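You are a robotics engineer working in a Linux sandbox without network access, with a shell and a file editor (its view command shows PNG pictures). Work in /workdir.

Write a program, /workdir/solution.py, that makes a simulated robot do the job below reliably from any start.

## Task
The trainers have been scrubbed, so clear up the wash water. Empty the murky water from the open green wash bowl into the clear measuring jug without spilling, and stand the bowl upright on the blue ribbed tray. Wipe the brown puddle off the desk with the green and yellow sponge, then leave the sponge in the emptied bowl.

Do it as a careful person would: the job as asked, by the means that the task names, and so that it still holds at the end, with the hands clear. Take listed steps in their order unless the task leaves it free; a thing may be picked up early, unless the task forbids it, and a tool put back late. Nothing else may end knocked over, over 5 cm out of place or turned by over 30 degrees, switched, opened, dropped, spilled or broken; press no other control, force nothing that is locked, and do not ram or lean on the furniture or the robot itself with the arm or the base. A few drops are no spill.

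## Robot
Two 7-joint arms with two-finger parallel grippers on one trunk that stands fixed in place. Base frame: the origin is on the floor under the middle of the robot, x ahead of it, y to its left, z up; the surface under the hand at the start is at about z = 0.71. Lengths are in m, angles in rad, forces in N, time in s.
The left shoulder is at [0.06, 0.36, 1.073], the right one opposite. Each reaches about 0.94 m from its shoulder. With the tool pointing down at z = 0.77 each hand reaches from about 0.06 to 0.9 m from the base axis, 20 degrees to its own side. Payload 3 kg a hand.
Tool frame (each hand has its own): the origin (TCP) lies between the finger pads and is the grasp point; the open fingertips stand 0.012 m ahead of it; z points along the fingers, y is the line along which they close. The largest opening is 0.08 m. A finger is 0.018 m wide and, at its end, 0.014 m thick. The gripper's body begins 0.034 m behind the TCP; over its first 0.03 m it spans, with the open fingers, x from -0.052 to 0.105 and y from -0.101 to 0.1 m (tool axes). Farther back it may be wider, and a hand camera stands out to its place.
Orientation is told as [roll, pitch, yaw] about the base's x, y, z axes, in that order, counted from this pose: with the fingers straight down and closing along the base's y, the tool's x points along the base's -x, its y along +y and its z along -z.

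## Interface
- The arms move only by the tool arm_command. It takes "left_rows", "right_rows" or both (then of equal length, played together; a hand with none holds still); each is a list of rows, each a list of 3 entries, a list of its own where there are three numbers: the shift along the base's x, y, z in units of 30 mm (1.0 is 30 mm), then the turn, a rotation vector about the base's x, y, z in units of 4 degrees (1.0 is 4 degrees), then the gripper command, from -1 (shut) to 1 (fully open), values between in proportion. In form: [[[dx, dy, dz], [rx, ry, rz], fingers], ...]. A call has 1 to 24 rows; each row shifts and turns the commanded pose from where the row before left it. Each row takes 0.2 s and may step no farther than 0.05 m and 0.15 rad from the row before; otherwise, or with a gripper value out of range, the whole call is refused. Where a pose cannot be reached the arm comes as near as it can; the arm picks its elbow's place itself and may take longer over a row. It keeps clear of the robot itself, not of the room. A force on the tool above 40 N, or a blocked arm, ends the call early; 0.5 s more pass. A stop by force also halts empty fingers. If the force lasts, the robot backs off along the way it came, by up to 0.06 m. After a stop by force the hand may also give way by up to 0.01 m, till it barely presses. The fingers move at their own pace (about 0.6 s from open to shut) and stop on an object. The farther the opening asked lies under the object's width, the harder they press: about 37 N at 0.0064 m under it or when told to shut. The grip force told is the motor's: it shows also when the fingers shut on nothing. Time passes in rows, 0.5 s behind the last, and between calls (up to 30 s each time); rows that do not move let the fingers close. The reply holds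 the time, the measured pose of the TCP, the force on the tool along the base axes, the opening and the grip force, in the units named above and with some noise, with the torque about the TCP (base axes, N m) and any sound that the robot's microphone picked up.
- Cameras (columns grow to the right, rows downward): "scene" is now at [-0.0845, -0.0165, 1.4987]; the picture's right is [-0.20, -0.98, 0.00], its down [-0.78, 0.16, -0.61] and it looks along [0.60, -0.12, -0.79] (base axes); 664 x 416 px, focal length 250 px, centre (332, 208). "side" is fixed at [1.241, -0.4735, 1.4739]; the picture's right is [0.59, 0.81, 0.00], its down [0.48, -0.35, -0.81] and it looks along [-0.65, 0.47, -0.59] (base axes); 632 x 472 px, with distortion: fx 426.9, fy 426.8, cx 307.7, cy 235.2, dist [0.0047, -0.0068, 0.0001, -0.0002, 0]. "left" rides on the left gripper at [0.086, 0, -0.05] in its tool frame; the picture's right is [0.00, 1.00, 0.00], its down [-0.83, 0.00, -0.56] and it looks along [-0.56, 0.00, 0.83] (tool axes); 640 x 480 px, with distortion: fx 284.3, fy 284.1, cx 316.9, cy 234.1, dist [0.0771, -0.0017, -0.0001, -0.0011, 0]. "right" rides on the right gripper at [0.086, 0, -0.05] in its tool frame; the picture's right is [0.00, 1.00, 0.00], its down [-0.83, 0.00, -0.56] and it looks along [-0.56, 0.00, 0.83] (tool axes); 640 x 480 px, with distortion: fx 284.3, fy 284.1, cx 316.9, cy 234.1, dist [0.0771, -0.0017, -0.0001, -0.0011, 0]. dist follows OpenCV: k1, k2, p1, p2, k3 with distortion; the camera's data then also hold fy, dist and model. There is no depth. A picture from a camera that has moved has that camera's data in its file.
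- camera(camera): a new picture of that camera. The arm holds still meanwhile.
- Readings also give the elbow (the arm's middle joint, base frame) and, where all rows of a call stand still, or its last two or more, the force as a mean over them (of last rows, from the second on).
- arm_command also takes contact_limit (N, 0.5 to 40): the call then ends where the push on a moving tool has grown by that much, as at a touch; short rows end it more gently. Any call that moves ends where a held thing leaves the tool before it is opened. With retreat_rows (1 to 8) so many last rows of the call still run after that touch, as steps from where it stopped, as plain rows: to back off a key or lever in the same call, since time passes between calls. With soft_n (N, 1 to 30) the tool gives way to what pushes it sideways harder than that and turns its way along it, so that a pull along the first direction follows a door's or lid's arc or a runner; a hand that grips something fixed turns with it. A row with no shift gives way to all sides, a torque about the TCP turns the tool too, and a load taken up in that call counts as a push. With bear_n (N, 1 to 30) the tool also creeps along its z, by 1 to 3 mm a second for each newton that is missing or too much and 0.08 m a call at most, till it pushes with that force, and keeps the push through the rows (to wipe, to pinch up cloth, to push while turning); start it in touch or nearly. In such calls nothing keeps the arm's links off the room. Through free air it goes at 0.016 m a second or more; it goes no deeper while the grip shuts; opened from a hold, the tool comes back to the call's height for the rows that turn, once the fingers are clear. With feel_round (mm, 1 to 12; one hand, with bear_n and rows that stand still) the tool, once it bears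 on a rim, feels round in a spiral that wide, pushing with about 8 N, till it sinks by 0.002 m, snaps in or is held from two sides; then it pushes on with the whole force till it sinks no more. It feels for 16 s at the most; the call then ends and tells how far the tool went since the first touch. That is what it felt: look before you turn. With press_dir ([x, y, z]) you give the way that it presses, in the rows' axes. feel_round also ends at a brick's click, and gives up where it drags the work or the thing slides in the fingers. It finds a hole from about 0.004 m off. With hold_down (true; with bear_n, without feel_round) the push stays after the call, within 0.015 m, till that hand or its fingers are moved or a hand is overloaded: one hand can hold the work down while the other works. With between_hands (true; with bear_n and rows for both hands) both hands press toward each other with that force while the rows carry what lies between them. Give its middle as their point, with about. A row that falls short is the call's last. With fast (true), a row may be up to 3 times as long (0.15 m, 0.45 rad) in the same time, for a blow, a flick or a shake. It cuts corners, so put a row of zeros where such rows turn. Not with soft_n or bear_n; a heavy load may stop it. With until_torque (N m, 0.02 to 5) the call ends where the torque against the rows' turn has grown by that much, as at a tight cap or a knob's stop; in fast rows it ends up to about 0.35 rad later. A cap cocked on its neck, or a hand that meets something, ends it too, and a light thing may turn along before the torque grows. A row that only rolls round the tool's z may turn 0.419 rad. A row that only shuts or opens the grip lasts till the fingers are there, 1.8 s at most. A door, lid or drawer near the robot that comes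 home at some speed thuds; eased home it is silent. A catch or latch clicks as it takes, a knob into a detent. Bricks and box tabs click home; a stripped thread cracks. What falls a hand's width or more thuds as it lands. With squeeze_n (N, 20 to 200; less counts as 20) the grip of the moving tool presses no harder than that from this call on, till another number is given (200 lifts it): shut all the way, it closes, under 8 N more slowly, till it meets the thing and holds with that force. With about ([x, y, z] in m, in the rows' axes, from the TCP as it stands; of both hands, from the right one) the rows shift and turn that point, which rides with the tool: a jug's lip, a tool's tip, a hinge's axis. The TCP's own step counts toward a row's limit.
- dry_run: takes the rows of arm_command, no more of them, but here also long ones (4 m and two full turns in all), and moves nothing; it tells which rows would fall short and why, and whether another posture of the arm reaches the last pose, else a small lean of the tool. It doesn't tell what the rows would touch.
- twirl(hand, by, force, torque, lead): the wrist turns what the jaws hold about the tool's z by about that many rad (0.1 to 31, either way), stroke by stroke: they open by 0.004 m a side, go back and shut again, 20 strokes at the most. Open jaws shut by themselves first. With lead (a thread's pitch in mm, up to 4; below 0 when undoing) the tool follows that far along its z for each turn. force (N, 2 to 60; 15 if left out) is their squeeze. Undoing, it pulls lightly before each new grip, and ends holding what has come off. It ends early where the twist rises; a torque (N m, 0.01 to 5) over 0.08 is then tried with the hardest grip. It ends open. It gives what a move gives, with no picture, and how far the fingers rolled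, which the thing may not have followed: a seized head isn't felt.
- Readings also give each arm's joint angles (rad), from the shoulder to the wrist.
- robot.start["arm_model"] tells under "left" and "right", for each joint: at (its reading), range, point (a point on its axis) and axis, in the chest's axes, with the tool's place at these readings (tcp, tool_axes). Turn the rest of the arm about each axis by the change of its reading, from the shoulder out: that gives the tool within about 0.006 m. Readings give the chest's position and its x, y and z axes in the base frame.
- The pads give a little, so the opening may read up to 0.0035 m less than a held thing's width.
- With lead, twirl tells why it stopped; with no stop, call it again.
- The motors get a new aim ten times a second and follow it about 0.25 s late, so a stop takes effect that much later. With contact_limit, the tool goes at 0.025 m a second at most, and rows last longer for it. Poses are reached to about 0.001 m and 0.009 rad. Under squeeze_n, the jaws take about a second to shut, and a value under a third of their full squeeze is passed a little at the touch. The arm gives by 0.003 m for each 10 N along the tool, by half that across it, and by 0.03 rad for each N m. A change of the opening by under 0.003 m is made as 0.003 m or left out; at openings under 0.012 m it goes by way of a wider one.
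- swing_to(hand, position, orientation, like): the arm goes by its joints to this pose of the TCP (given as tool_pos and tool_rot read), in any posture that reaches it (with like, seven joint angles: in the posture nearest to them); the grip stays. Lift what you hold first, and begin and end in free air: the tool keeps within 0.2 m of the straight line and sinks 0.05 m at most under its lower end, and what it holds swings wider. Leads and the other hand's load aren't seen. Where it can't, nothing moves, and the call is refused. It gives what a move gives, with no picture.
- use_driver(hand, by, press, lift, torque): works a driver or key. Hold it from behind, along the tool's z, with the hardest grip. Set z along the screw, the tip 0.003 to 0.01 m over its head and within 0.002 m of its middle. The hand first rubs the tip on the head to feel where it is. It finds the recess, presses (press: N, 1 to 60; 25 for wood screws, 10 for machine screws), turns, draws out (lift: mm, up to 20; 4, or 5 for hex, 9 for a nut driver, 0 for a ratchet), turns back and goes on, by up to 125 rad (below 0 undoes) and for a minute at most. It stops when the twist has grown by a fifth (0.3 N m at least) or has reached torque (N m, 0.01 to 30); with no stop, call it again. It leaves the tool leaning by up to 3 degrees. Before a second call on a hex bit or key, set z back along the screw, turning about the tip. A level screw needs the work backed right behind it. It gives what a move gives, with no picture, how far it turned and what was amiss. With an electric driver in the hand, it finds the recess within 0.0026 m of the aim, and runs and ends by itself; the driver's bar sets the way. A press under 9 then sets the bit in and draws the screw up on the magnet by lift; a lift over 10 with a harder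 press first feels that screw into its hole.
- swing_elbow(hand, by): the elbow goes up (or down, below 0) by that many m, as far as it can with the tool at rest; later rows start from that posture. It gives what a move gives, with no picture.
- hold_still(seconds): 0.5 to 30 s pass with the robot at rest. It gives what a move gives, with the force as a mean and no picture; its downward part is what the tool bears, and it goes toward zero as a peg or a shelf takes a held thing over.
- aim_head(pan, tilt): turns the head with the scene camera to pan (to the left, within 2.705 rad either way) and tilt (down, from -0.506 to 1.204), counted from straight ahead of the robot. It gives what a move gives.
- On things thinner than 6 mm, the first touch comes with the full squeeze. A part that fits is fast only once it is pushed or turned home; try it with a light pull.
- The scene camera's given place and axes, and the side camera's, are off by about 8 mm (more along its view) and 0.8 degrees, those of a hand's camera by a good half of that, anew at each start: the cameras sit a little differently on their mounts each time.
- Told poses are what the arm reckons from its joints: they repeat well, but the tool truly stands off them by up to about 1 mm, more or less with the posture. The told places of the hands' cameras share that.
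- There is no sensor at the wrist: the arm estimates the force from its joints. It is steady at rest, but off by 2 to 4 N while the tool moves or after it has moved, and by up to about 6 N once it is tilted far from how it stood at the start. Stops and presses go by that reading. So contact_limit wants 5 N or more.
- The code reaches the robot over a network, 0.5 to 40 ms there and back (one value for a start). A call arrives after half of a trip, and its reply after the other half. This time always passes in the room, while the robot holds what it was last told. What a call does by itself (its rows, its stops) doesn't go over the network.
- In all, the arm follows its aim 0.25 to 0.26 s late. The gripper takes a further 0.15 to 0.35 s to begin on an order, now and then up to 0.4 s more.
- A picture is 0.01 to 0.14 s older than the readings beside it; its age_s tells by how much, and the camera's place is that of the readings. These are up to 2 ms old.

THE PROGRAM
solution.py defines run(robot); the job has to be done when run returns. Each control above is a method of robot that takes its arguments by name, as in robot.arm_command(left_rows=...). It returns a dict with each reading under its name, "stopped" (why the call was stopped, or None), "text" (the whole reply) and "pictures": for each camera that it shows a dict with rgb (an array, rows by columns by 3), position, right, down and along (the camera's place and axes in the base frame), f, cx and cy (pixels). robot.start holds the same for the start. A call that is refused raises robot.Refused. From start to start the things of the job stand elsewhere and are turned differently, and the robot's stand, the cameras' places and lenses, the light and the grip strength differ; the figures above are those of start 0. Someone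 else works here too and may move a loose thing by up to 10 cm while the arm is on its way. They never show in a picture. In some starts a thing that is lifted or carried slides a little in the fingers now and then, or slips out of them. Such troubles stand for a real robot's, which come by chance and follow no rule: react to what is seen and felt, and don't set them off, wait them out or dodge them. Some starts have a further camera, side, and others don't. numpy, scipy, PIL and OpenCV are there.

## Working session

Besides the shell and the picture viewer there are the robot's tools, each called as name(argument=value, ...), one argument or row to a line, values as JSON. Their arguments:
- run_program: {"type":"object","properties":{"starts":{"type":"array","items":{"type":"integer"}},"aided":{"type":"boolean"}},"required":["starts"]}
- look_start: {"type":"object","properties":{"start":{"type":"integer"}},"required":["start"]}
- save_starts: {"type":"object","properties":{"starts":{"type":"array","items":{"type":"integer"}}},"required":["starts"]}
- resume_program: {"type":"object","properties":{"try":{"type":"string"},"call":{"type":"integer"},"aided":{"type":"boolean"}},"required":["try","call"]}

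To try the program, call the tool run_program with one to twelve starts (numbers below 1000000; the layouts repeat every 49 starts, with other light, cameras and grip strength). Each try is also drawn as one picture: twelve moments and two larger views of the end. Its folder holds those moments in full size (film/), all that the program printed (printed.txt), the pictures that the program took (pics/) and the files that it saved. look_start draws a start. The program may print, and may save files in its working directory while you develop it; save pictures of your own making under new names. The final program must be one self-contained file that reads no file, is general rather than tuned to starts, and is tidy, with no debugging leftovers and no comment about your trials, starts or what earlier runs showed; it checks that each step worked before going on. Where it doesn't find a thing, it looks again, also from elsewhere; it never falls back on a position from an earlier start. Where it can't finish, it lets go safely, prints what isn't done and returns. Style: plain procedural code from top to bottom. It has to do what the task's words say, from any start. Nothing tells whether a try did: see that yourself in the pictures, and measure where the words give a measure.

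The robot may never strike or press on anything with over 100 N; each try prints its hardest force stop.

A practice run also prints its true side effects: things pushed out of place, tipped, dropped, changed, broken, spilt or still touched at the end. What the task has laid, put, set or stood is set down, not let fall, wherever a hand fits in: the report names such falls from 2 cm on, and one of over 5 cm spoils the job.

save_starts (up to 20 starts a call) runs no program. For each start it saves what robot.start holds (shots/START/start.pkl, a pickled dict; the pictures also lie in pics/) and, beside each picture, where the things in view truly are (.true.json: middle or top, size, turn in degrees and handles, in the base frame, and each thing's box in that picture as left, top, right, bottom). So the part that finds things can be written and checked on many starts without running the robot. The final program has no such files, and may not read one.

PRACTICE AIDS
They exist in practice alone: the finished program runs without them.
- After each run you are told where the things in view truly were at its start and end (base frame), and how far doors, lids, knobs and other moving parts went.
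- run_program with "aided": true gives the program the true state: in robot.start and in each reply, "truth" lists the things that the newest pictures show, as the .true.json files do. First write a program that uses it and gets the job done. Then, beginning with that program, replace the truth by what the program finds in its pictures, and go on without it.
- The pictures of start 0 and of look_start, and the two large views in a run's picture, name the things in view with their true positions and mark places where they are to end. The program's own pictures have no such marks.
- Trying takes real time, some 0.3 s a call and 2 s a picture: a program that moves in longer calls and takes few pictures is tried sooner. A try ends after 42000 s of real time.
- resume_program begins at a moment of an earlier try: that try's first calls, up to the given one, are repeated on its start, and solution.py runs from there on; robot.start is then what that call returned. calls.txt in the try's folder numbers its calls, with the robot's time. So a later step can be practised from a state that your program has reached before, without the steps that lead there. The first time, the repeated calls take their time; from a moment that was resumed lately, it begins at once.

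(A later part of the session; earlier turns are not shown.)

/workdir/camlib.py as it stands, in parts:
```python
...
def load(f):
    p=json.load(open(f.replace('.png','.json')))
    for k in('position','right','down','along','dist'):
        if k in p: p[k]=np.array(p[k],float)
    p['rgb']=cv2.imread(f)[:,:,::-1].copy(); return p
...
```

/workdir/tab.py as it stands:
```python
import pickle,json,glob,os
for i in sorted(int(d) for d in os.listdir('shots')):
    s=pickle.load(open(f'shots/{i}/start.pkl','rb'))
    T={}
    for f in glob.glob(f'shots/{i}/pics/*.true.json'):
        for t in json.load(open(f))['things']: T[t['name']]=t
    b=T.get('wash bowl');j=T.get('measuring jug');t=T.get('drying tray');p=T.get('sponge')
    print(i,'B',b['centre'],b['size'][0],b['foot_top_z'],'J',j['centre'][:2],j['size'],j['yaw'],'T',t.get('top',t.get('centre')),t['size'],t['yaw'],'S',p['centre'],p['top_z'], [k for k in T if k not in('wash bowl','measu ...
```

```bash
cd /workdir && ls && cat src/00_head.py && cat src/10_camera.py
```

```text
body.py
body_pour.py
camlib.py
data.py
explib.py
mkp.sh
mont.py
pics
prof.py
pv.py
runs
shots
solution.py
src
start0
t1.py
t2a.py
tab.py
tri.py
v
z.py
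"""Pour the wash bowl into the jug, stand it on the tray, wipe up the puddle, put the sponge in the bowl."""
import cv2
import numpy as np
from scipy import ndimage
from scipy.optimize import least_squares
from scipy.spatial.transform import Rotation

DESK = 0.71
DESK_AREA = (0.15, 1.15, -0.8, 0.6)             # x and y limits of the search for things

BOWL_RADIUS, BOWL_HEIGHT, BOWL_FLARE = 0.0825, 0.089, 13.0
BOWL_WALL = np.array([[0.0825, 0.0], [0.0805, 0.004], [0.074, 0.035],      # radius, depth under the rim
                      [0.069, 0.058], [0.063, 0.075], [0.052, 0.089]])
JUG_RADIUS, JUG_FOOT, JUG_HEIGHT, JUG_HANDLE = 0.0575, 0.049, 0.145, 0.107
TRAY_SIZE, TRAY_FLOOR, TRAY_EDGE = (0.30, 0.33), 0.007, 0.018
SPONGE_SIZE = (0.09, 0.06, 0.032)

UP = np.array([0.0, 0.0, 1.0])
FINGERS_DOWN = np.diag([-1.0, 1.0, -1.0])


class GiveUp(Exception):
    """A step cannot be done."""


def turn(axis, degrees):
    return Rotation.from_euler(axis, degrees, degrees=True).as_matrix()


def heading(degrees):
    angle = np.radians(degrees)
    return np.stack([np.cos(angle), np.sin(angle), 0 * angle], -1)


def at_height(xy, z):
    return np.array([xy[0], xy[1], z])


def apart(a, b):
    return float(np.hypot(a[0] - b[0], a[1] - b[1]))


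# ---------------------------------------------------------------- camera geometry

def make_view(picture, opening=None, error=np.zeros(6)):
    """A picture with its camera's pose, corrected by the mount's error (shift, turn; camera axes)."""
    axes = np.column_stack([picture["right"], picture["down"], picture["along"]])
    axes = Rotation.from_matrix(axes).as_matrix()
    lens = np.array([[picture["f"], 0, picture["cx"]],
                     [0, picture.get("fy", picture["f"]), picture["cy"]], [0, 0, 1.0]])
    view = {"rgb": np.ascontiguousarray(picture["rgb"], np.uint8), "lens": lens,
            "dist": np.array(picture.get("dist", np.zeros(5)), float),
            "position": np.array(picture["position"], float), "axes": axes}
    view["clear"] = np.full(view["rgb"].shape[:2], 255, np.uint8)
    if opening is not None:
        for side in (-1, 1):
            cv2.fillConvexPoly(view["clear"], finger_outline(lens, side, opening), 0)
    return corrected(view, error)


def corrected(view, error):
    return dict(view, position=view["position"] + view["axes"] @ error[:3],
                axes=view["axes"] @ Rotation.from_rotvec(error[3:]).as_matrix())


def finger_outline(lens, side, opening):
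    """Where a finger shows in its hand's camera."""
    corners = np.array([[x, side * (opening / 2 + y), z] for x in (-0.015, 0.014)
                        for y, z in ((-0.005, 0.017), (0.019, 0.017), (0.002, -0.045), (0.038, -0.045))])
    seen = (corners - [0.086, 0, -0.05]) @ np.array([[0, -0.83, -0.56], [1, 0, 0], [0, -0.56, 0.83]])
    pixels = (seen / seen[:, 2:]) @ lens.T
    return cv2.convexHull(pixels[:, :2].astype(np.int32))


def project(view, points):
    """Pixels of base-frame points; far off the picture for those that the camera doesn't face."""
    seen = (np.asarray(points, float) - view["position"]) @ view["axes"]
    depth = np.maximum(seen[..., 2], 1e-6)
    x, y = np.clip(seen[..., 0] / depth, -3, 3), np.clip(seen[..., 1] / depth, -3, 3)
    k1, k2, p1, p2, k3 = view["dist"]
    r2 = np.minimum(x * x + y * y, 4.0)
    scale = 1 + r2 * (k1 + r2 * (k2 + r2 * k3))
    u = x * scale + 2 * p1 * x * y + p2 * (r2 + 2 * x * x)
    v = y * scale + 2 * p2 * x * y + p1 * (r2 + 2 * y * y)
    pixels = np.stack([u, v], -1) * np.diag(view["lens"])[:2] + view["lens"][:2, 2]
    return np.where(seen[..., 2:] > 0.01, pixels, -1e4)


def grid(area, step):
    """The x and y of a map's cells; rows run along x and columns along y."""
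    return np.stack(np.meshgrid(np.arange(area[0], area[1], step), np.arange(area[2], area[3], step),
                                indexing="ij"), -1)


def around(xy, reach):
    return xy[0] - reach, xy[0] + reach, xy[1] - reach, xy[1] + reach


def overhead(view, cells, z):
    """The picture laid onto the level plane at z, and which of the cells it shows."""
    pixels = project(view, np.dstack([cells, np.full(cells.shape[:2], z)])).astype(np.float32)
    rgb = cv2.remap(view["rgb"], pixels, None, cv2.INTER_LINEAR, borderMode=cv2.BORDER_REPLICATE)
    return rgb.astype(np.float32), cv2.remap(view["clear"], pixels, None, cv2.INTER_LINEAR) > 250


def blur(image, sigma):
    return cv2.GaussianBlur(np.asarray(image, np.float32), (0, 0), sigma)


def disc(radius):
    return cv2.getStructuringElement(cv2.MORPH_ELLIPSE, (2 * radius + 1, 2 * radius + 1))


def shrink(mask, radius):
    return cv2.erode(mask.astype(np.uint8), disc(radius)) > 0


def grow(mask, radius):
    return cv2.dilate(mask.astype(np.uint8), disc(radius)) > 0


def tints(rgb):
    """Redness (red over green) and blueness (blue over green), which don't change with brightness."""
    level = np.log(np.asarray(rgb, np.float32) + 6)
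    return level[..., 0] - level[..., 1], level[..., 2] - level[..., 1]


def peak_offset(before, at, after):
    return 0.5 * (before - after) / min(before - 2 * at + after, -1e-9)


def shared_marks(first, second, cells):
    """Marks on the desk that two views both show: where each view puts them."""
    maps, usable = [], True
    for view in (first, second):
        rgb, shown = overhead(view, cells, DESK)
        grey = np.log(rgb.mean(2) + 10)
        maps.append(blur(grey, 1.0) - blur(grey, 5))
        usable = usable & shrink(shown, 22) & shrink(tints(blur(rgb, 3))[0] > -0.05, 8)
    patch, reach = 14, 12
    usable[:patch + reach] = usable[-patch - reach:] = False
    usable[:, :patch + reach] = usable[:, -patch - reach:] = False
    corners = cv2.goodFeaturesToTrack(maps[0], 200, 0.002, 10, mask=usable.astype(np.uint8), blockSize=9)
    step, pairs = cells[1, 0, 0] - cells[0, 0, 0], []
    for j, i in ([] if corners is None else corners[:, 0].astype(int)):
        wide = patch + reach
        match = cv2.matchTemplate(maps[1][i - wide:i + wide + 1, j - wide:j + wide + 1],
                                  maps[0][i - patch:i + patch + 1, j - patch:j + patch + 1], cv2.TM_CCOEFF_NORMED)
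        a, b = np.unravel_index(match.argmax(), match.shape)
        if match[a, b] > 0.6 and 0 < a < 2 * reach and 0 < b < 2 * reach:
            shift = np.array([a + peak_offset(*match[a - 1:a + 2, b]), b + peak_offset(*match[a, b - 1:b + 2])])
            pairs.append([cells[i, j], cells[i, j] + (shift - reach) * step])
    return np.reshape(pairs, (-1, 2, 2))


def mount_error(views, area):
    """How a hand's camera sits on its mount: the error that makes its views of the desk agree."""
    cells, sightings = grid(area, 0.0015), []
    for index, first in enumerate(views):
        for second in views[index + 1:]:
            marks = shared_marks(first, second, cells)
            marks = np.dstack([marks, np.full(marks.shape[:2], DESK)])
            sightings.append([(view, (marks[:, k] - view["position"]) @ view["axes"])
                              for k, view in enumerate((first, second))])

    def on_desk(view, rays, error):
        view = corrected(view, error)
        rays = rays @ view["axes"].T
        return view["position"][:2] + rays[:, :2] * (DESK - view["position"][2]) / rays[:, 2:]

    def misfit(scaled):
        error = scaled * spread
        gaps = np.concatenate([on_desk(*a, error) - on_desk(*b, error) for a, b in sightings]) / 0.001
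        size = np.maximum((gaps ** 2).sum(1, keepdims=True), 1e-9)
        return np.concatenate([(gaps * np.sqrt(tolerance ** 2 * np.log1p(size / tolerance ** 2) / size)).ravel(), scaled])

    spread, scaled = np.repeat([0.004, 0.008], 3), np.zeros(6)
    for tolerance in (5.0, 2.0, 1.0):
        scaled = least_squares(misfit, scaled).x
    return scaled * spread


def stereo_points(first, second):
    """Base-frame points from two views taken side by side."""
    if (second["position"] - first["position"]) @ first["axes"][:, 0] < 0:
        first, second = second, first
    base = np.linalg.norm(second["position"] - first["position"])
    right = (second["position"] - first["position"]) / base
    down = np.cross(first["axes"][:, 2], right)
    down /= np.linalg.norm(down)
    axes = np.column_stack([right, down, np.cross(right, down)])
    reach, (height, width) = 96, first["clear"].shape
    lens = first["lens"] + [[0, 0, reach], [0, 0, 0], [0, 0, 0]]
    greys, clear = [], []
    for view in (first, second):
        maps = cv2.initUndistortRectifyMap(view["lens"], view["dist"], axes.T @ view["axes"], lens,
                                           (width + reach, height), cv2.CV_32FC1)
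        grey = cv2.remap(blur(np.sqrt(view["rgb"].mean(2)) * 16, 0.8), *maps, cv2.INTER_LINEAR)
        greys.append(np.clip(grey, 0, 255).astype(np.uint8))
        clear.append(shrink(cv2.remap(view["clear"], *maps, cv2.INTER_LINEAR) > 250, 4))
    matcher = cv2.StereoSGBM_create(0, reach, 7, P1=300, P2=2400, disp12MaxDiff=1, uniquenessRatio=15,
                                    speckleWindowSize=120, speckleRange=1, mode=cv2.STEREO_SGBM_MODE_HH)
    disparity = matcher.compute(*greys) / 16.0
    edges = blur(np.abs(cv2.Sobel(greys[0], cv2.CV_32F, 1, 0)), 1.5)
    v, u = np.nonzero((disparity > 8) & clear[0] & (edges > 12))
    there = np.maximum(u - disparity[v, u], 0).astype(int)
    alike = clear[1][v, there] & (np.abs(greys[0][v, u] - greys[1][v, there].astype(float)) < 16)
    v, u = v[alike], u[alike]
    rays = np.column_stack([u, v, np.ones(len(u))]) @ np.linalg.inv(lens).T
    return first["position"] + (rays * (lens[0, 0] * base / disparity[v, u])[:, None]) @ axes.T
```

```bash
cd /workdir && cat data.py && cat explib.py && cat t1.py && cat mont.py && cat solution.py | tail -50 && ls runs 2>/dev/null | head -50
```

```text
import pickle,glob,json,numpy as np,cv2
from camlib import load
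def survey(run):
    V=pickle.load(open(glob.glob(f'runs/{run}/**/views.pkl',recursive=True)[0],'rb'))
    F=[f for f in sorted(glob.glob(f'runs/{run}/pics/*.png')) if '000_' not in f]
    for v,f in zip(V,F):
        assert v['cam'] in f; v['rgb']=cv2.imread(f)[:,:,::-1].copy()
    return V
RUNS=[f'014_start{i}' for i in (57,58,65,66,69,76,85,50)]
def truth_of(start):
    T={}
    for f in glob.glob(f'shots/{start%49}/pics/*.true.json'):
        for t in json.load(open(f))['things']:
            if t['name']=='drying tray' and 'top' not in t: continue
            T[t['name']]=t
    j=T['measuring jug'];a=np.radians(j['yaw']); j['axis']=np.array(j['centre'][:2])-0.0175*np.array([np.cos(a),np.sin(a)])
    return T
import numpy as np, json, time
from scipy.spatial.transform import Rotation as Rot
R0=np.diag([-1.,1,-1])
S={}
def pose(h):
    r=S['r']; return np.array(r[h+'_tool_pos']), Rot.from_euler('xyz',r[h+'_tool_rot']).as_matrix()@R0
def rz(d): return Rot.from_euler('z',d,degrees=True).as_matrix()
def ry(d): return Rot.from_euler('y',d,degrees=True).as_matrix()
def rx(d): return Rot.from_euler('x',d,degrees=True).as_matrix()
def show(h,tag=''):
    r=S['r']; print(tag,'t',r['time'],r[h+'_tool_pos'],np.round(np.degrees(r[h+'_tool_rot']),1).tolist(),'F',r[h+'_wrist_force'],'T',r[h+'_torque'],'w',r[h+'_grip_width'],r[h+'_grasp_force'],'q',r[h+'_joint angles'],'stop',r['stopped'],list(r.get('pictures',{})))
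def move(robot,h,p,R,g,v=0.035,w=0.12,**kw):
    p0,Ra=pose(h); d=np.array(p)-p0; rv=Rot.from_matrix(R@Ra.T).as_rotvec()
    n=max(1,int(np.ceil(1.57*max(np.linalg.norm(d)/v,np.linalg.norm(rv)/w))))
    s=np.diff(0.5-0.5*np.cos(np.linspace(0,np.pi,n+1)))
    rows=[[(d*k/0.03).tolist(),(np.degrees(rv*k)/4).tolist(),g] for k in s]
    for i in range(0,n,24):
        S['r']=robot.arm_command(**{h+'_rows':rows[i:i+24]},**kw)
        if S['r']['stopped']: break
    show(h,'move')
    return S['r']
def truth(r=None):
    return {t['name']:t for t in (r or S['r']).get('truth',[])}
def look(robot,cam,*names):
    r=robot.camera(camera=cam); T=truth(r)
    for n in names:
        if n in T: print('   ',cam,n,{k:v for k,v in T[n].items() if k in('centre','tilt','yaw','foot_top_z','top_z','corners')}, [ (k,v) for k,v in T[n].items() if k not in('name','centre','tilt','yaw','foot_top_z','top_z','corners','size','handles')])
    return r
def path(robot,h,poses,g,**kw):
    p0,Ra=pose(h); rows=[]
    for p,R in poses:
        rows.append([((p-p0)/0.03).tolist(),(np.degrees(Rot.from_matrix(R@Ra.T).as_rotvec())/4).tolist(),g]); p0,Ra=p,R
    for i in range(0,len(rows),24):
        S['r']=robot.arm_command(**{h+'_rows':rows[i:i+24]},**kw); show(h,'path')
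        if S['r']['stopped']: break
    return S['r']
def grip(robot,h,g,n=6,**kw):
    S['r']=robot.arm_command(**{h+'_rows':[[[0,0,0],[0,0,0],g]]*n},**kw); show(h,'grip')
def hold(robot,h,s=1):
    S['r']=robot.hold_still(seconds=s); show(h,'hold')
from data import *
exec(open('src/00_head.py').read()+open('src/10_camera.py').read())
from mont import mont
import time
np.set_printoptions(suppress=True,precision=2,linewidth=160)
ims=[]
for run in RUNS:
    V=survey(run); T=truth_of(int(run.split('start')[1])); pts=[]
    for h,area in(('left',(0.25,0.95,-0.3,0.45)),('right',(0.3,0.95,-0.6,0.15))):
        W=[make_view(v,0.08) for v in V if v['cam']==h]
        t=time.time(); e=mount_error(W[1:],area); e2=mount_error([W[0],W[2],W[3]],area)
        n=[len(shared_marks(W[a],W[b],grid(area,0.0015))) for a,b in((1,2),(2,3),(3,4),(2,4))]
        print(run,h,e[:3]*1000,np.degrees(e[3:]),'|',e2[:3]*1000,np.degrees(e2[3:]),n,round(time.time()-t,1))
        W=[corrected(w,e) for w in W]; P=stereo_points(W[0],W[1]); pts.append(P)
        d=P[(abs(P[:,2]-0.71)<0.03)&(P[:,0]<0.8)&(abs(P[:,1])<0.4)]; print('   desk z',np.percentile(d[:,2],[25,50,75])*1000)
        if run==RUNS[0]: cv2.imwrite(f'v/m{h}.png',(W[2]['rgb']*(0.5+W[2]['clear'][...,None]/510))[:,:,::-1])
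    P=np.concatenate(pts); P=P[P[:,2]>0.725]; P=P[np.argsort(P[:,2])]
    im=np.zeros((400,560,3),np.uint8); i=((1.3-P[:,0])/0.003).astype(int); j=((0.9-P[:,1])/0.003).astype(int); ok=(i>=0)&(i<400)&(j>=0)&(j<560)
    im[i[ok],j[ok]]=cv2.applyColorMap(np.clip((P[ok,2]-0.71)/0.45*255,0,255).astype(np.uint8)[:,None],cv2.COLORMAP_JET)[:,0]
    for c,r in((T['wash bowl']['centre'],0.0825),(T['measuring jug']['axis'],0.058)): cv2.circle(im,(int((0.9-c[1])/0.003),int((1.3-c[0])/0.003)),int(r/0.003),(255,255,255),1)
    ims.append(im)
ims.append(cv2.resize(cv2.imread('v/mleft.png'),(533,400)))
mont(ims,'v/a.png',3)
import sys,cv2,numpy as np
def mont(files,out,cols,scale=1.0,labels=None):
    ims=[]
    for k,f in enumerate(files):
        im=cv2.imread(f) if isinstance(f,str) else f.copy()
        if im is None: im=np.zeros((100,100,3),np.uint8)
        if scale!=1: im=cv2.resize(im,None,fx=scale,fy=scale,interpolation=cv2.INTER_AREA if scale<1 else cv2.INTER_CUBIC)
        cv2.putText(im,str(labels[k]) if labels else (f[-28:] if isinstance(f,str) else str(k)),(3,14),0,0.5,(0,255,255),1)
        ims.append(im)
    h=max(i.shape[0] for i in ims);w=max(i.shape[1] for i in ims)
    rows=(len(ims)+cols-1)//cols
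    M=np.zeros((rows*h,cols*w,3),np.uint8)
    for k,im in enumerate(ims):
        M[k//cols*h:k//cols*h+im.shape[0],k%cols*w:k%cols*w+im.shape[1]]=im
    cv2.imwrite(out,M)
if __name__=='__main__':
    mont(sys.argv[4:],sys.argv[1],int(sys.argv[2]),float(sys.argv[3]))
    p0,Ra=pose(h); d=np.array(p)-p0; rv=Rot.from_matrix(R@Ra.T).as_rotvec()
    n=max(1,int(np.ceil(1.57*max(np.linalg.norm(d)/v,np.linalg.norm(rv)/w))))
    s=np.diff(0.5-0.5*np.cos(np.linspace(0,np.pi,n+1)))
    rows=[[(d*k/0.03).tolist(),(np.degrees(rv*k)/4).tolist(),g] for k in s]
    for i in range(0,n,24):
        S['r']=robot.arm_command(**{h+'_rows':rows[i:i+24]},**kw)
        if S['r']['stopped']: break
    show(h,'move')
    return S['r']
def truth(r=None):
    return {t['name']:t for t in (r or S['r']).get('truth',[])}
def look(robot,cam,*names):
    r=robot.camera(camera=cam); T=truth(r)
    for n in names:
        if n in T: print('   ',cam,n,{k:v for k,v in T[n].items() if k in('centre','tilt','yaw','foot_top_z','top_z','corners')}, [ (k,v) for k,v in T[n].items() if k not in('name','centre','tilt','yaw','foot_top_z','top_z','corners','size','handles')])
    return r
def path(robot,h,poses,g,**kw):
    p0,Ra=pose(h); rows=[]
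    for p,R in poses:
        rows.append([((p-p0)/0.03).tolist(),(np.degrees(Rot.from_matrix(R@Ra.T).as_rotvec())/4).tolist(),g]); p0,Ra=p,R
    for i in range(0,len(rows),24):
        S['r']=robot.arm_command(**{h+'_rows':rows[i:i+24]},**kw); show(h,'path')
        if S['r']['stopped']: break
    return S['r']
def grip(robot,h,g,n=6,**kw):
    S['r']=robot.arm_command(**{h+'_rows':[[[0,0,0],[0,0,0],g]]*n},**kw); show(h,'grip')
def hold(robot,h,s=1):
    S['r']=robot.hold_still(seconds=s); show(h,'hold')
def show(*a): pass
def run(robot):
    S['r']=robot.start
    import pickle
    out=[]
    def snap(c):
        r=robot.camera(camera=c); p=r['pictures'][c]; p['cam']=c; p['truth']=r.get('truth'); p['state']={k:v for k,v in S['r'].items() if k not in('pictures','truth','text')}; out.append(p)
    S['r']=robot.aim_head(pan=0.1,tilt=0.88)
    move(robot,'right',[0.5,-0.38,1.15],R0,1)
    move(robot,'left',[0.55,0.28,1.17],ry(-15)@R0,1); snap('scene'); snap('left')
    move(robot,'left',[0.55,0.23,1.17],ry(-15)@R0,1); snap('left')
    move(robot,'left',[0.52,0.15,1.0],rz(0)@R0,1); snap('left')
    move(robot,'left',[0.58,0.17,1.0],rz(-90)@R0,1); snap('left')
    move(robot,'left',[0.62,0.15,1.04],rz(-170)@R0,1); snap('left')
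    move(robot,'left',[0.5,0.4,1.15],rz(-90)@R0,1)
    snap('right')
    move(robot,'right',[0.5,-0.33,1.15],R0,1); snap('right')
    move(robot,'right',[0.58,-0.25,0.98],R0,1); snap('right')
    move(robot,'right',[0.62,-0.27,0.98],rz(90)@R0,1); snap('right')
    move(robot,'right',[0.68,-0.22,1.02],rz(170)@R0,1); snap('right')
    for p in out: p['rgb']=None
    pickle.dump(out,open('views.pkl','wb'))
003_start0
004_start0
005_start0
006_start0
007_start0
008_start0
009_start0
010_start0
011_start0
012_start0
013_start0
014_start50
014_start57
014_start58
014_start65
014_start66
014_start69
014_start76
014_start85
```

```bash
cd /workdir && cat body_pour.py && python3 tab.py | head -50 && python3 -c "
import json
print(json.dumps(json.load(open('shots/0/pics/000_scene.true.json')))[:3500])
import pickle
s=pickle.load(open('shots/0/start.pkl','rb'))
print(s['arm_model'])
print([k for k in s])
"
```

```text
PROF=np.array([[0.0825,0],[0.0805,0.004],[0.074,0.035],[0.069,0.058],[0.063,0.075],[0.052,0.089]])
def run(robot):
    S['r']=robot.start
    b=np.array([0.808,0.349,0.799]); j=np.array([0.4376,0.189,0.855])
    Rg=ry(-13)@rz(-90)@R0; z=Rg[:,2]
    pg=b+[-0.0805,0,0]+0.022*z
    tool=lambda c,B:(c+B@(pg-b),B@Rg)
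    B=rz(90); u=B[:,0]
    def at(th):
        Bt=B@ry(th); t=np.radians(th)
        H=0.012+np.max(PROF[:,1]*np.cos(t)-(0.0825-PROF[:,0])*np.sin(t))
        return tool(j+np.interp(th,[45,75],[D0,D1])*u+[0,0,H]-0.0825*Bt[:,0],Bt)
    move(robot,'left',*at(0),-1,v=0.01)
    path(robot,'left',[at(t) for t in np.linspace(0,22,13)[1:]],-1)
    ts=np.arange(22,100,RATE)[1:]
    for i in range(0,len(ts),24):
        path(robot,'left',[at(t) for t in ts[i:i+24]],-1)
        if i<len(ts)*0.55: look(robot,'right')
    hold(robot,'left',2)
    path(robot,'left',[at(t) for t in np.linspace(100,0,25)[1:]],-1); hold(robot,'left',2);look(robot,'right')
    move(robot,'left',[0.4,0.3,1.15],pose('left')[1],-1)
    move(robot,'right',[0.55,0.1,1.0],rz(180)@ry(10)@R0,1); look(robot,'right')
0 B [0.808, 0.349, 0.755] 0.165 [0.71, 0.799] J [0.422, 0.181] [0.173, 0.12, 0.145] -153.0 T [0.42, -0.1, 0.717] [0.27, 0.3] -90.0 S [0.707, -0.375, 0.726] 0.742 [] True
1 B [0.825, 0.262, 0.755] 0.165 [0.71, 0.799] J [0.598, 0.177] [0.173, 0.12, 0.145] -29.0 T [0.36, -0.137, 0.717] [0.27, 0.3] 179.0 S [0.739, -0.15, 0.726] 0.742 ['sticker'] True
2 B [0.812, 0.319, 0.755] 0.165 [0.71, 0.799] J [0.566, 0.202] [0.173, 0.12, 0.145] -20.0 T [0.37, -0.1, 0.717] [0.27, 0.3] -90.0 S [0.616, -0.468, 0.726] 0.742 ['lamp head'] True
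3 B [0.767, 0.303, 0.755] 0.165 [0.71, 0.799] J [0.492, 0.28] [0.173, 0.12, 0.145] -49.0 T [0.352, -0.051, 0.717] [0.27, 0.3] -92.0 S [0.66, -0.399, 0.726] 0.742 ['sticker', 'black tin lid'] True
4 B [0.836, 0.305, 0.755] 0.165 [0.71, 0.799] J [0.543, 0.269] [0.173, 0.12, 0.145] 103.0 T [0.382, -0.129, 0.717] [0.27, 0.3] 92.0 S [0.737, -0.16, 0.726] 0.742 ['lamp head'] True
5 B [0.715, 0.189, 0.755] 0.165 [0.71, 0.799] J [0.472, 0.295] [0.173, 0.12, 0.145] 88.0 T [0.391, 0.001, 0.717] [0.27, 0.3] 6.0 S [0.669, -0.333, 0.726] 0.742 [] True
6 B [0.778, 0.24, 0.755] 0.165 [0.71, 0.799] J [0.462, 0.201] [0.173, 0.12, 0.145] 43.0 T [0.37, -0.15, 0.717] [0.27, 0.3] -90.0 S [0.634, -0.549, 0.726] 0.742 [] True
7 B [0.786, 0.325, 0.755] 0.165 [0.71, 0.799] J [0.638, 0.065] [0.173, 0.12, 0.145] -67.0 T [0.38, -0.05, 0.717] [0.27, 0.3] 179.0 S [0.684, -0.434, 0.726] 0.742 [] True
8 B [0.879, 0.242, 0.755] 0.165 [0.71, 0.799] J [0.679, 0.269] [0.173, 0.12, 0.145] 148.0 T [0.359, -0.008, 0.717] [0.27, 0.3] -178.0 S [0.631, -0.367, 0.726] 0.742 ['lamp head'] True
9 B [0.845, 0.354, 0.755] 0.165 [0.71, 0.799] J [0.677, 0.064] [0.173, 0.12, 0.145] -92.0 T [0.37, -0.1, 0.717] [0.27, 0.3] -90.0 S [0.78, -0.251, 0.726] 0.742 ['lamp head', 'lamp switch'] True
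10 B [0.845, 0.313, 0.755] 0.165 [0.71, 0.799] J [0.568, 0.304] [0.173, 0.12, 0.145] -167.0 T [0.337, -0.005, 0.717] [0.27, 0.3] 0.0 S [0.74, -0.166, 0.726] 0.742 [] True
11 B [0.857, 0.315, 0.755] 0.165 [0.71, 0.799] J [0.686, 0.042] [0.173, 0.12, 0.145] 13.0 T [0.37, -0.1, 0.717] [0.27, 0.3] -90.0 S [0.649, -0.363, 0.726] 0.742 ['lamp head', 'black tin lid', 'black polish tin', 'sticker', 'lamp switch'] True
12 B [0.696, 0.304, 0.755] 0.165 [0.71, 0.799] J [0.397, 0.169] [0.173, 0.12, 0.145] -87.0 T [0.37, -0.1, 0.717] [0.27, 0.3] -90.0 S [0.593, -0.45, 0.726] 0.742 [] True
13 B [0.863, 0.382, 0.755] 0.165 [0.71, 0.799] J [0.651, 0.329] [0.173, 0.12, 0.145] 106.0 T [0.344, -0.027, 0.717] [0.27, 0.3] 0.0 S [0.619, -0.378, 0.726] 0.742 [] True
14 B [0.795, 0.369, 0.755] 0.165 [0.71, 0.799] J [0.522, 0.238] [0.173, 0.12, 0.145] -178.0 T [0.37, -0.05, 0.717] [0.27, 0.3] -90.0 S [0.633, -0.305, 0.726] 0.742 [] True
15 B [0.836, 0.32, 0.755] 0.165 [0.71, 0.799] J [0.518, 0.249] [0.173, 0.12, 0.145] -158.0 T [0.378, -0.063, 0.717] [0.27, 0.3] 177.0 S [0.747, -0.155, 0.726] 0.742 ['lamp head', 'sticker', 'black tin lid', 'lamp switch'] True
16 B [0.946, 0.307, 0.755] 0.165 [0.71, 0.799] J [0.707, 0.203] [0.173, 0.12, 0.145] -104.0 T [0.396, -0.001, 0.717] [0.27, 0.3] -85.0 S [0.667, -0.348, 0.726] 0.742 ['black tin lid', 'black polish tin'] True
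17 B [0.828, 0.309, 0.755] 0.165 [0.71, 0.799] J [0.636, 0.076] [0.173, 0.12, 0.145] -15.0 T [0.316, -0.089, 0.717] [0.27, 0.3] -180.0 S [0.638, -0.268, 0.726] 0.742 ['right trainer', 'black tin lid', 'nail brush'] True
18 B [0.919, 0.264, 0.755] 0.165 [0.71, 0.799] J [0.755, 0.036] [0.173, 0.12, 0.145] -129.0 T [0.42, -0.15, 0.717] [0.27, 0.3] -90.0 S [0.705, -0.41, 0.726] 0.742 [] True
19 B [0.84, 0.267, 0.755] 0.165 [0.71, 0.799] J [0.719, 0.044] [0.173, 0.12, 0.145] -139.0 T [0.42, -0.15, 0.717] [0.27, 0.3] -90.0 S [0.708, -0.427, 0.726] 0.742 [] True
20 B [0.881, 0.279, 0.755] 0.165 [0.71, 0.799] J [0.673, 0.257] [0.173, 0.12, 0.145] -21.0 T [0.37, -0.15, 0.717] [0.27, 0.3] -90.0 S [0.628, -0.507, 0.726] 0.742 ['black tin lid', 'black polish tin', 'sticker', 'nail brush'] True
21 B [0.735, 0.33, 0.755] 0.165 [0.71, 0.799] J [0.477, 0.253] [0.173, 0.12, 0.145] -51.0 T [0.37, -0.1, 0.717] [0.27, 0.3] -90.0 S [0.764, -0.142, 0.726] 0.742 [] True
22 B [0.846, 0.299, 0.755] 0.165 [0.71, 0.799] J [0.503, 0.107] [0.173, 0.12, 0.145] 173.0 T [0.37, -0.15, 0.717] [0.27, 0.3] -90.0 S [0.651, -0.384, 0.726] 0.742 ['lamp head', 'lamp switch'] True
23 B [0.858, 0.255, 0.755] 0.165 [0.71, 0.799] J [0.525, 0.212] [0.173, 0.12, 0.145] 92.0 T [0.354, -0.103, 0.717] [0.27, 0.3] -101.0 S [0.64, -0.384, 0.726] 0.742 ['right trainer', 'lamp head', 'sticker', 'black tin lid'] True
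24 B [0.875, 0.305, 0.755] 0.165 [0.71, 0.799] J [0.462, 0.246] [0.173, 0.12, 0.145] -8.0 T [0.37, -0.1, 0.717] [0.27, 0.3] -90.0 S [0.655, -0.421, 0.726] 0.742 [] True
25 B [0.879, 0.292, 0.755] 0.165 [0.71, 0.799] J [0.677, 0.264] [0.173, 0.12, 0.145] -103.0 T [0.411, 0.142, 0.717] [0.27, 0.3] -175.0 S [0.622, -0.413, 0.726] 0.742 ['lamp head'] True
26 B [0.716, 0.396, 0.755] 0.165 [0.71, 0.799] J [0.69, 0.12] [0.173, 0.12, 0.145] -27.0 T [0.37, -0.05, 0.717] [0.27, 0.3] -90.0 S [0.618, -0.26, 0.726] 0.742 [] True
27 B [0.677, 0.284, 0.755] 0.165 [0.71, 0.799] J [0.707, 0.058] [0.173, 0.12, 0.145] 86.0 T [0.37, -0.1, 0.717] [0.27, 0.3] -90.0 S [0.778, -0.128, 0.726] 0.742 ['lamp head'] True
28 B [0.72, 0.325, 0.755] 0.165 [0.71, 0.799] J [0.42, 0.269] [0.173, 0.12, 0.145] -134.0 T [0.42, -0.05, 0.719] [0.3, 0.33, 0.018] -90.0 S [0.696, -0.29, 0.726] 0.742 [] True
29 B [0.804, 0.339, 0.755] 0.165 [0.71, 0.799] J [0.422, 0.228] [0.173, 0.12, 0.145] -143.0 T [0.42, -0.1, 0.717] [0.27, 0.3] -90.0 S [0.702, -0.265, 0.726] 0.742 [] True
30 B [0.892, 0.261, 0.755] 0.165 [0.71, 0.799] J [0.623, 0.222] [0.173, 0.12, 0.145] 140.0 T [0.336, -0.114, 0.717] [0.27, 0.3] 175.0 S [0.75, -0.265, 0.726] 0.742 [] True
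31 B [0.879, 0.398, 0.755] 0.165 [0.71, 0.799] J [0.619, 0.26] [0.173, 0.12, 0.145] -75.0 T [0.42, -0.05, 0.717] [0.27, 0.3] -90.0 S [0.704, -0.415, 0.726] 0.742 ['black tin lid', 'black polish tin', 'nail brush'] True
32 B [0.773, 0.393, 0.755] 0.165 [0.71, 0.799] J [0.714, 0.157] [0.173, 0.12, 0.145] 45.0 T [0.37, -0.05, 0.717] [0.27, 0.3] -90.0 S [0.664, -0.292, 0.726] 0.742 [] True
33 B [0.815, 0.288, 0.755] 0.165 [0.71, 0.799] J [0.489, 0.235] [0.173, 0.12, 0.145] 51.0 T [0.325, -0.128, 0.717] [0.27, 0.3] -178.0 S [0.653, -0.374, 0.726] 0.742 [] True
34 B [0.869, 0.306, 0.755] 0.165 [0.71, 0.799] J [0.524, 0.188] [0.173, 0.12, 0.145] -143.0 T [0.38, -0.094, 0.717] [0.27, 0.3] -89.0 S [0.69, -0.359, 0.726] 0.742 ['black tin lid', 'black polish tin'] True
35 B [0.823, 0.395, 0.755] 0.165 [0.71, 0.799] J [0.475, 0.215] [0.173, 0.12, 0.145] 1.0 T [0.37, -0.05, 0.717] [0.27, 0.3] -90.0 S [0.748, -0.103, 0.726] 0.742 [] True
36 B [0.734, 0.306, 0.755] 0.165 [0.71, 0.799] J [0.347, 0.184] [0.173, 0.12, 0.145] 159.0 T [0.403, -0.098, 0.717] [0.27, 0.3] -2.0 S [0.653, -0.455, 0.726] 0.742 [] True
37 B [0.753, 0.401, 0.755] 0.165 [0.71, 0.799] J [0.441, 0.342] [0.173, 0.12, 0.145] -65.0 T [0.333, -0.049, 0.717] [0.27, 0.3] -178.0 S [0.609, -0.317, 0.726] 0.742 [] True
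38 B [0.879, 0.292, 0.755] 0.165 [0.71, 0.799] J [0.432, 0.217] [0.173, 0.12, 0.145] 166.0 T [0.35, -0.08, 0.717] [0.27, 0.3] 174.0 S [0.74, -0.094, 0.726] 0.742 [] True
39 B [0.769, 0.274, 0.755] 0.165 [0.71, 0.799] J [0.48, 0.197] [0.173, 0.12, 0.145] -74.0 T [0.37, -0.15, 0.717] [0.27, 0.3] -90.0 S [0.621, -0.357, 0.726] 0.742 ['lamp head', 'lamp switch'] True
{"time_s": 0.0, "things": [{"name": "wash bowl", "centre": [0.808, 0.349, 0.755], "size": [0.165, 0.165, 0.089], "yaw": 83.0, "tilt": 0, "foot_top_z": [0.71, 0.799], "box": [175, 144, 220, 181]}, {"name": "measuring jug", "centre": [0.422, 0.181, 0.782], "size": [0.173, 0.12, 0.145], "yaw": -153.0, "tilt": 0, "foot_top_z": [0.71, 0.855], "handles": [[0.35, 0.145, 0.79]], "box": [212, 200, 258, 253]}, {"name": "drying tray", "top": [0.42, -0.1, 0.717], "size": [0.27, 0.3], "yaw": -90.0}, {"name": "sponge", "centre": [0.707, -0.375, 0.726], "corners": [[0.755, -0.4, 0.713], [0.711, -0.321, 0.713], [0.659, -0.35, 0.727], [0.703, -0.429, 0.739]], "top_z": 0.742, "box": [358, 152, 383, 173]}]}
{'left': {'at': [-0.00244, -0.11013, 0.0555, 1.81671, 0.00611, 1.43484, 0.05149], 'range': [[-2.86234, 2.86234], [-1.72788, 1.72788], [-2.86234, 2.86234], [0.10472, 3.03687], [-2.86234, 2.86234], [-0.57596, 3.12414], [-3.64774, 2.07694]], 'point': [[0.06, 0.36, 0.0], [0.06, 0.36, 0.0], [0.0253, 0.3599, 0.3141], [0.1072, 0.3555, 0.3231], [0.4983, 0.3348, 0.3528], [0.4983, 0.3348, 0.3528], [0.5861, 0.3302, 0.2458]], 'axis': [[0.0, 0.0, -1.0], [-0.0025, 1.0, 0.0], [0.1098, 0.0003, -0.994], [0.0526, 0.9986, 0.0061], [-0.9894, 0.0513, 0.1355], [0.0518, 0.9987, 0.0001], [0.0, -0.0001, 1.0]], 'slides': [False, False, False, False, False, False, False], 'tcp': [0.5861, 0.3302, 0.1458], 'tool_axes': [[-1.0, 0.0003, 0.0], [0.0003, 1.0, 0.0001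], [0.0, 0.0001, -1.0]]}, 'right': {'at': [0.13928, -0.29618, 0.17575, 2.02964, 0.05201, 1.40394, 0.29845], 'range': [[-2.86234, 2.86234], [-1.72788, 1.72788], [-2.86234, 2.86234], [0.10472, 3.03687], [-2.86234, 2.86234], [-0.57596, 3.12414], [-3.64774, 2.07694]], 'point': [[0.06, -0.36, 0.0], [0.06, -0.36, 0.0], [-0.0313, -0.3728, 0.3022], [0.0436, -0.3477, 0.3259], [0.4173, -0.2282, 0.3435], [0.4173, -0.2282, 0.3435], [0.5014, -0.2022, 0.2365]], 'axis': [[0.0, 0.0, 1.0], [-0.1388, 0.9903, 0.0], [-0.289, -0.0405, 0.9565], [-0.3022, 0.9519, -0.051], [0.9424, 0.2903, -0.1659], [-0.2944, 0.9557, 0.0003], [0.0, 0.0003, -1.0]], 'slides': [False, False, False, False, False, False, False], 'tcp': [0.5014, -0.2022, 0.1365], 'tool_axes': [[-1.0, -0.0002, 0.0], [-0.0002, 1.0, 0.0003], [0.0, 0.0003, -1.0]]}}
['stopped', 'text', 'time', 'left_tool_pos', 'left_tool_rot', 'left_wrist_force', 'left_torque', 'left_grip_width', 'left_grasp_force', 'left_joint angles', 'left_elbow', 'right_tool_pos', 'right_tool_rot', 'right_wrist_force', 'right_torque', 'right_grip_width', 'right_grasp_force', 'right_joint angles', 'right_elbow', 'chest position', 'chest axes', 'head pan, tilt', 'pictures', 'arm_model']
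```

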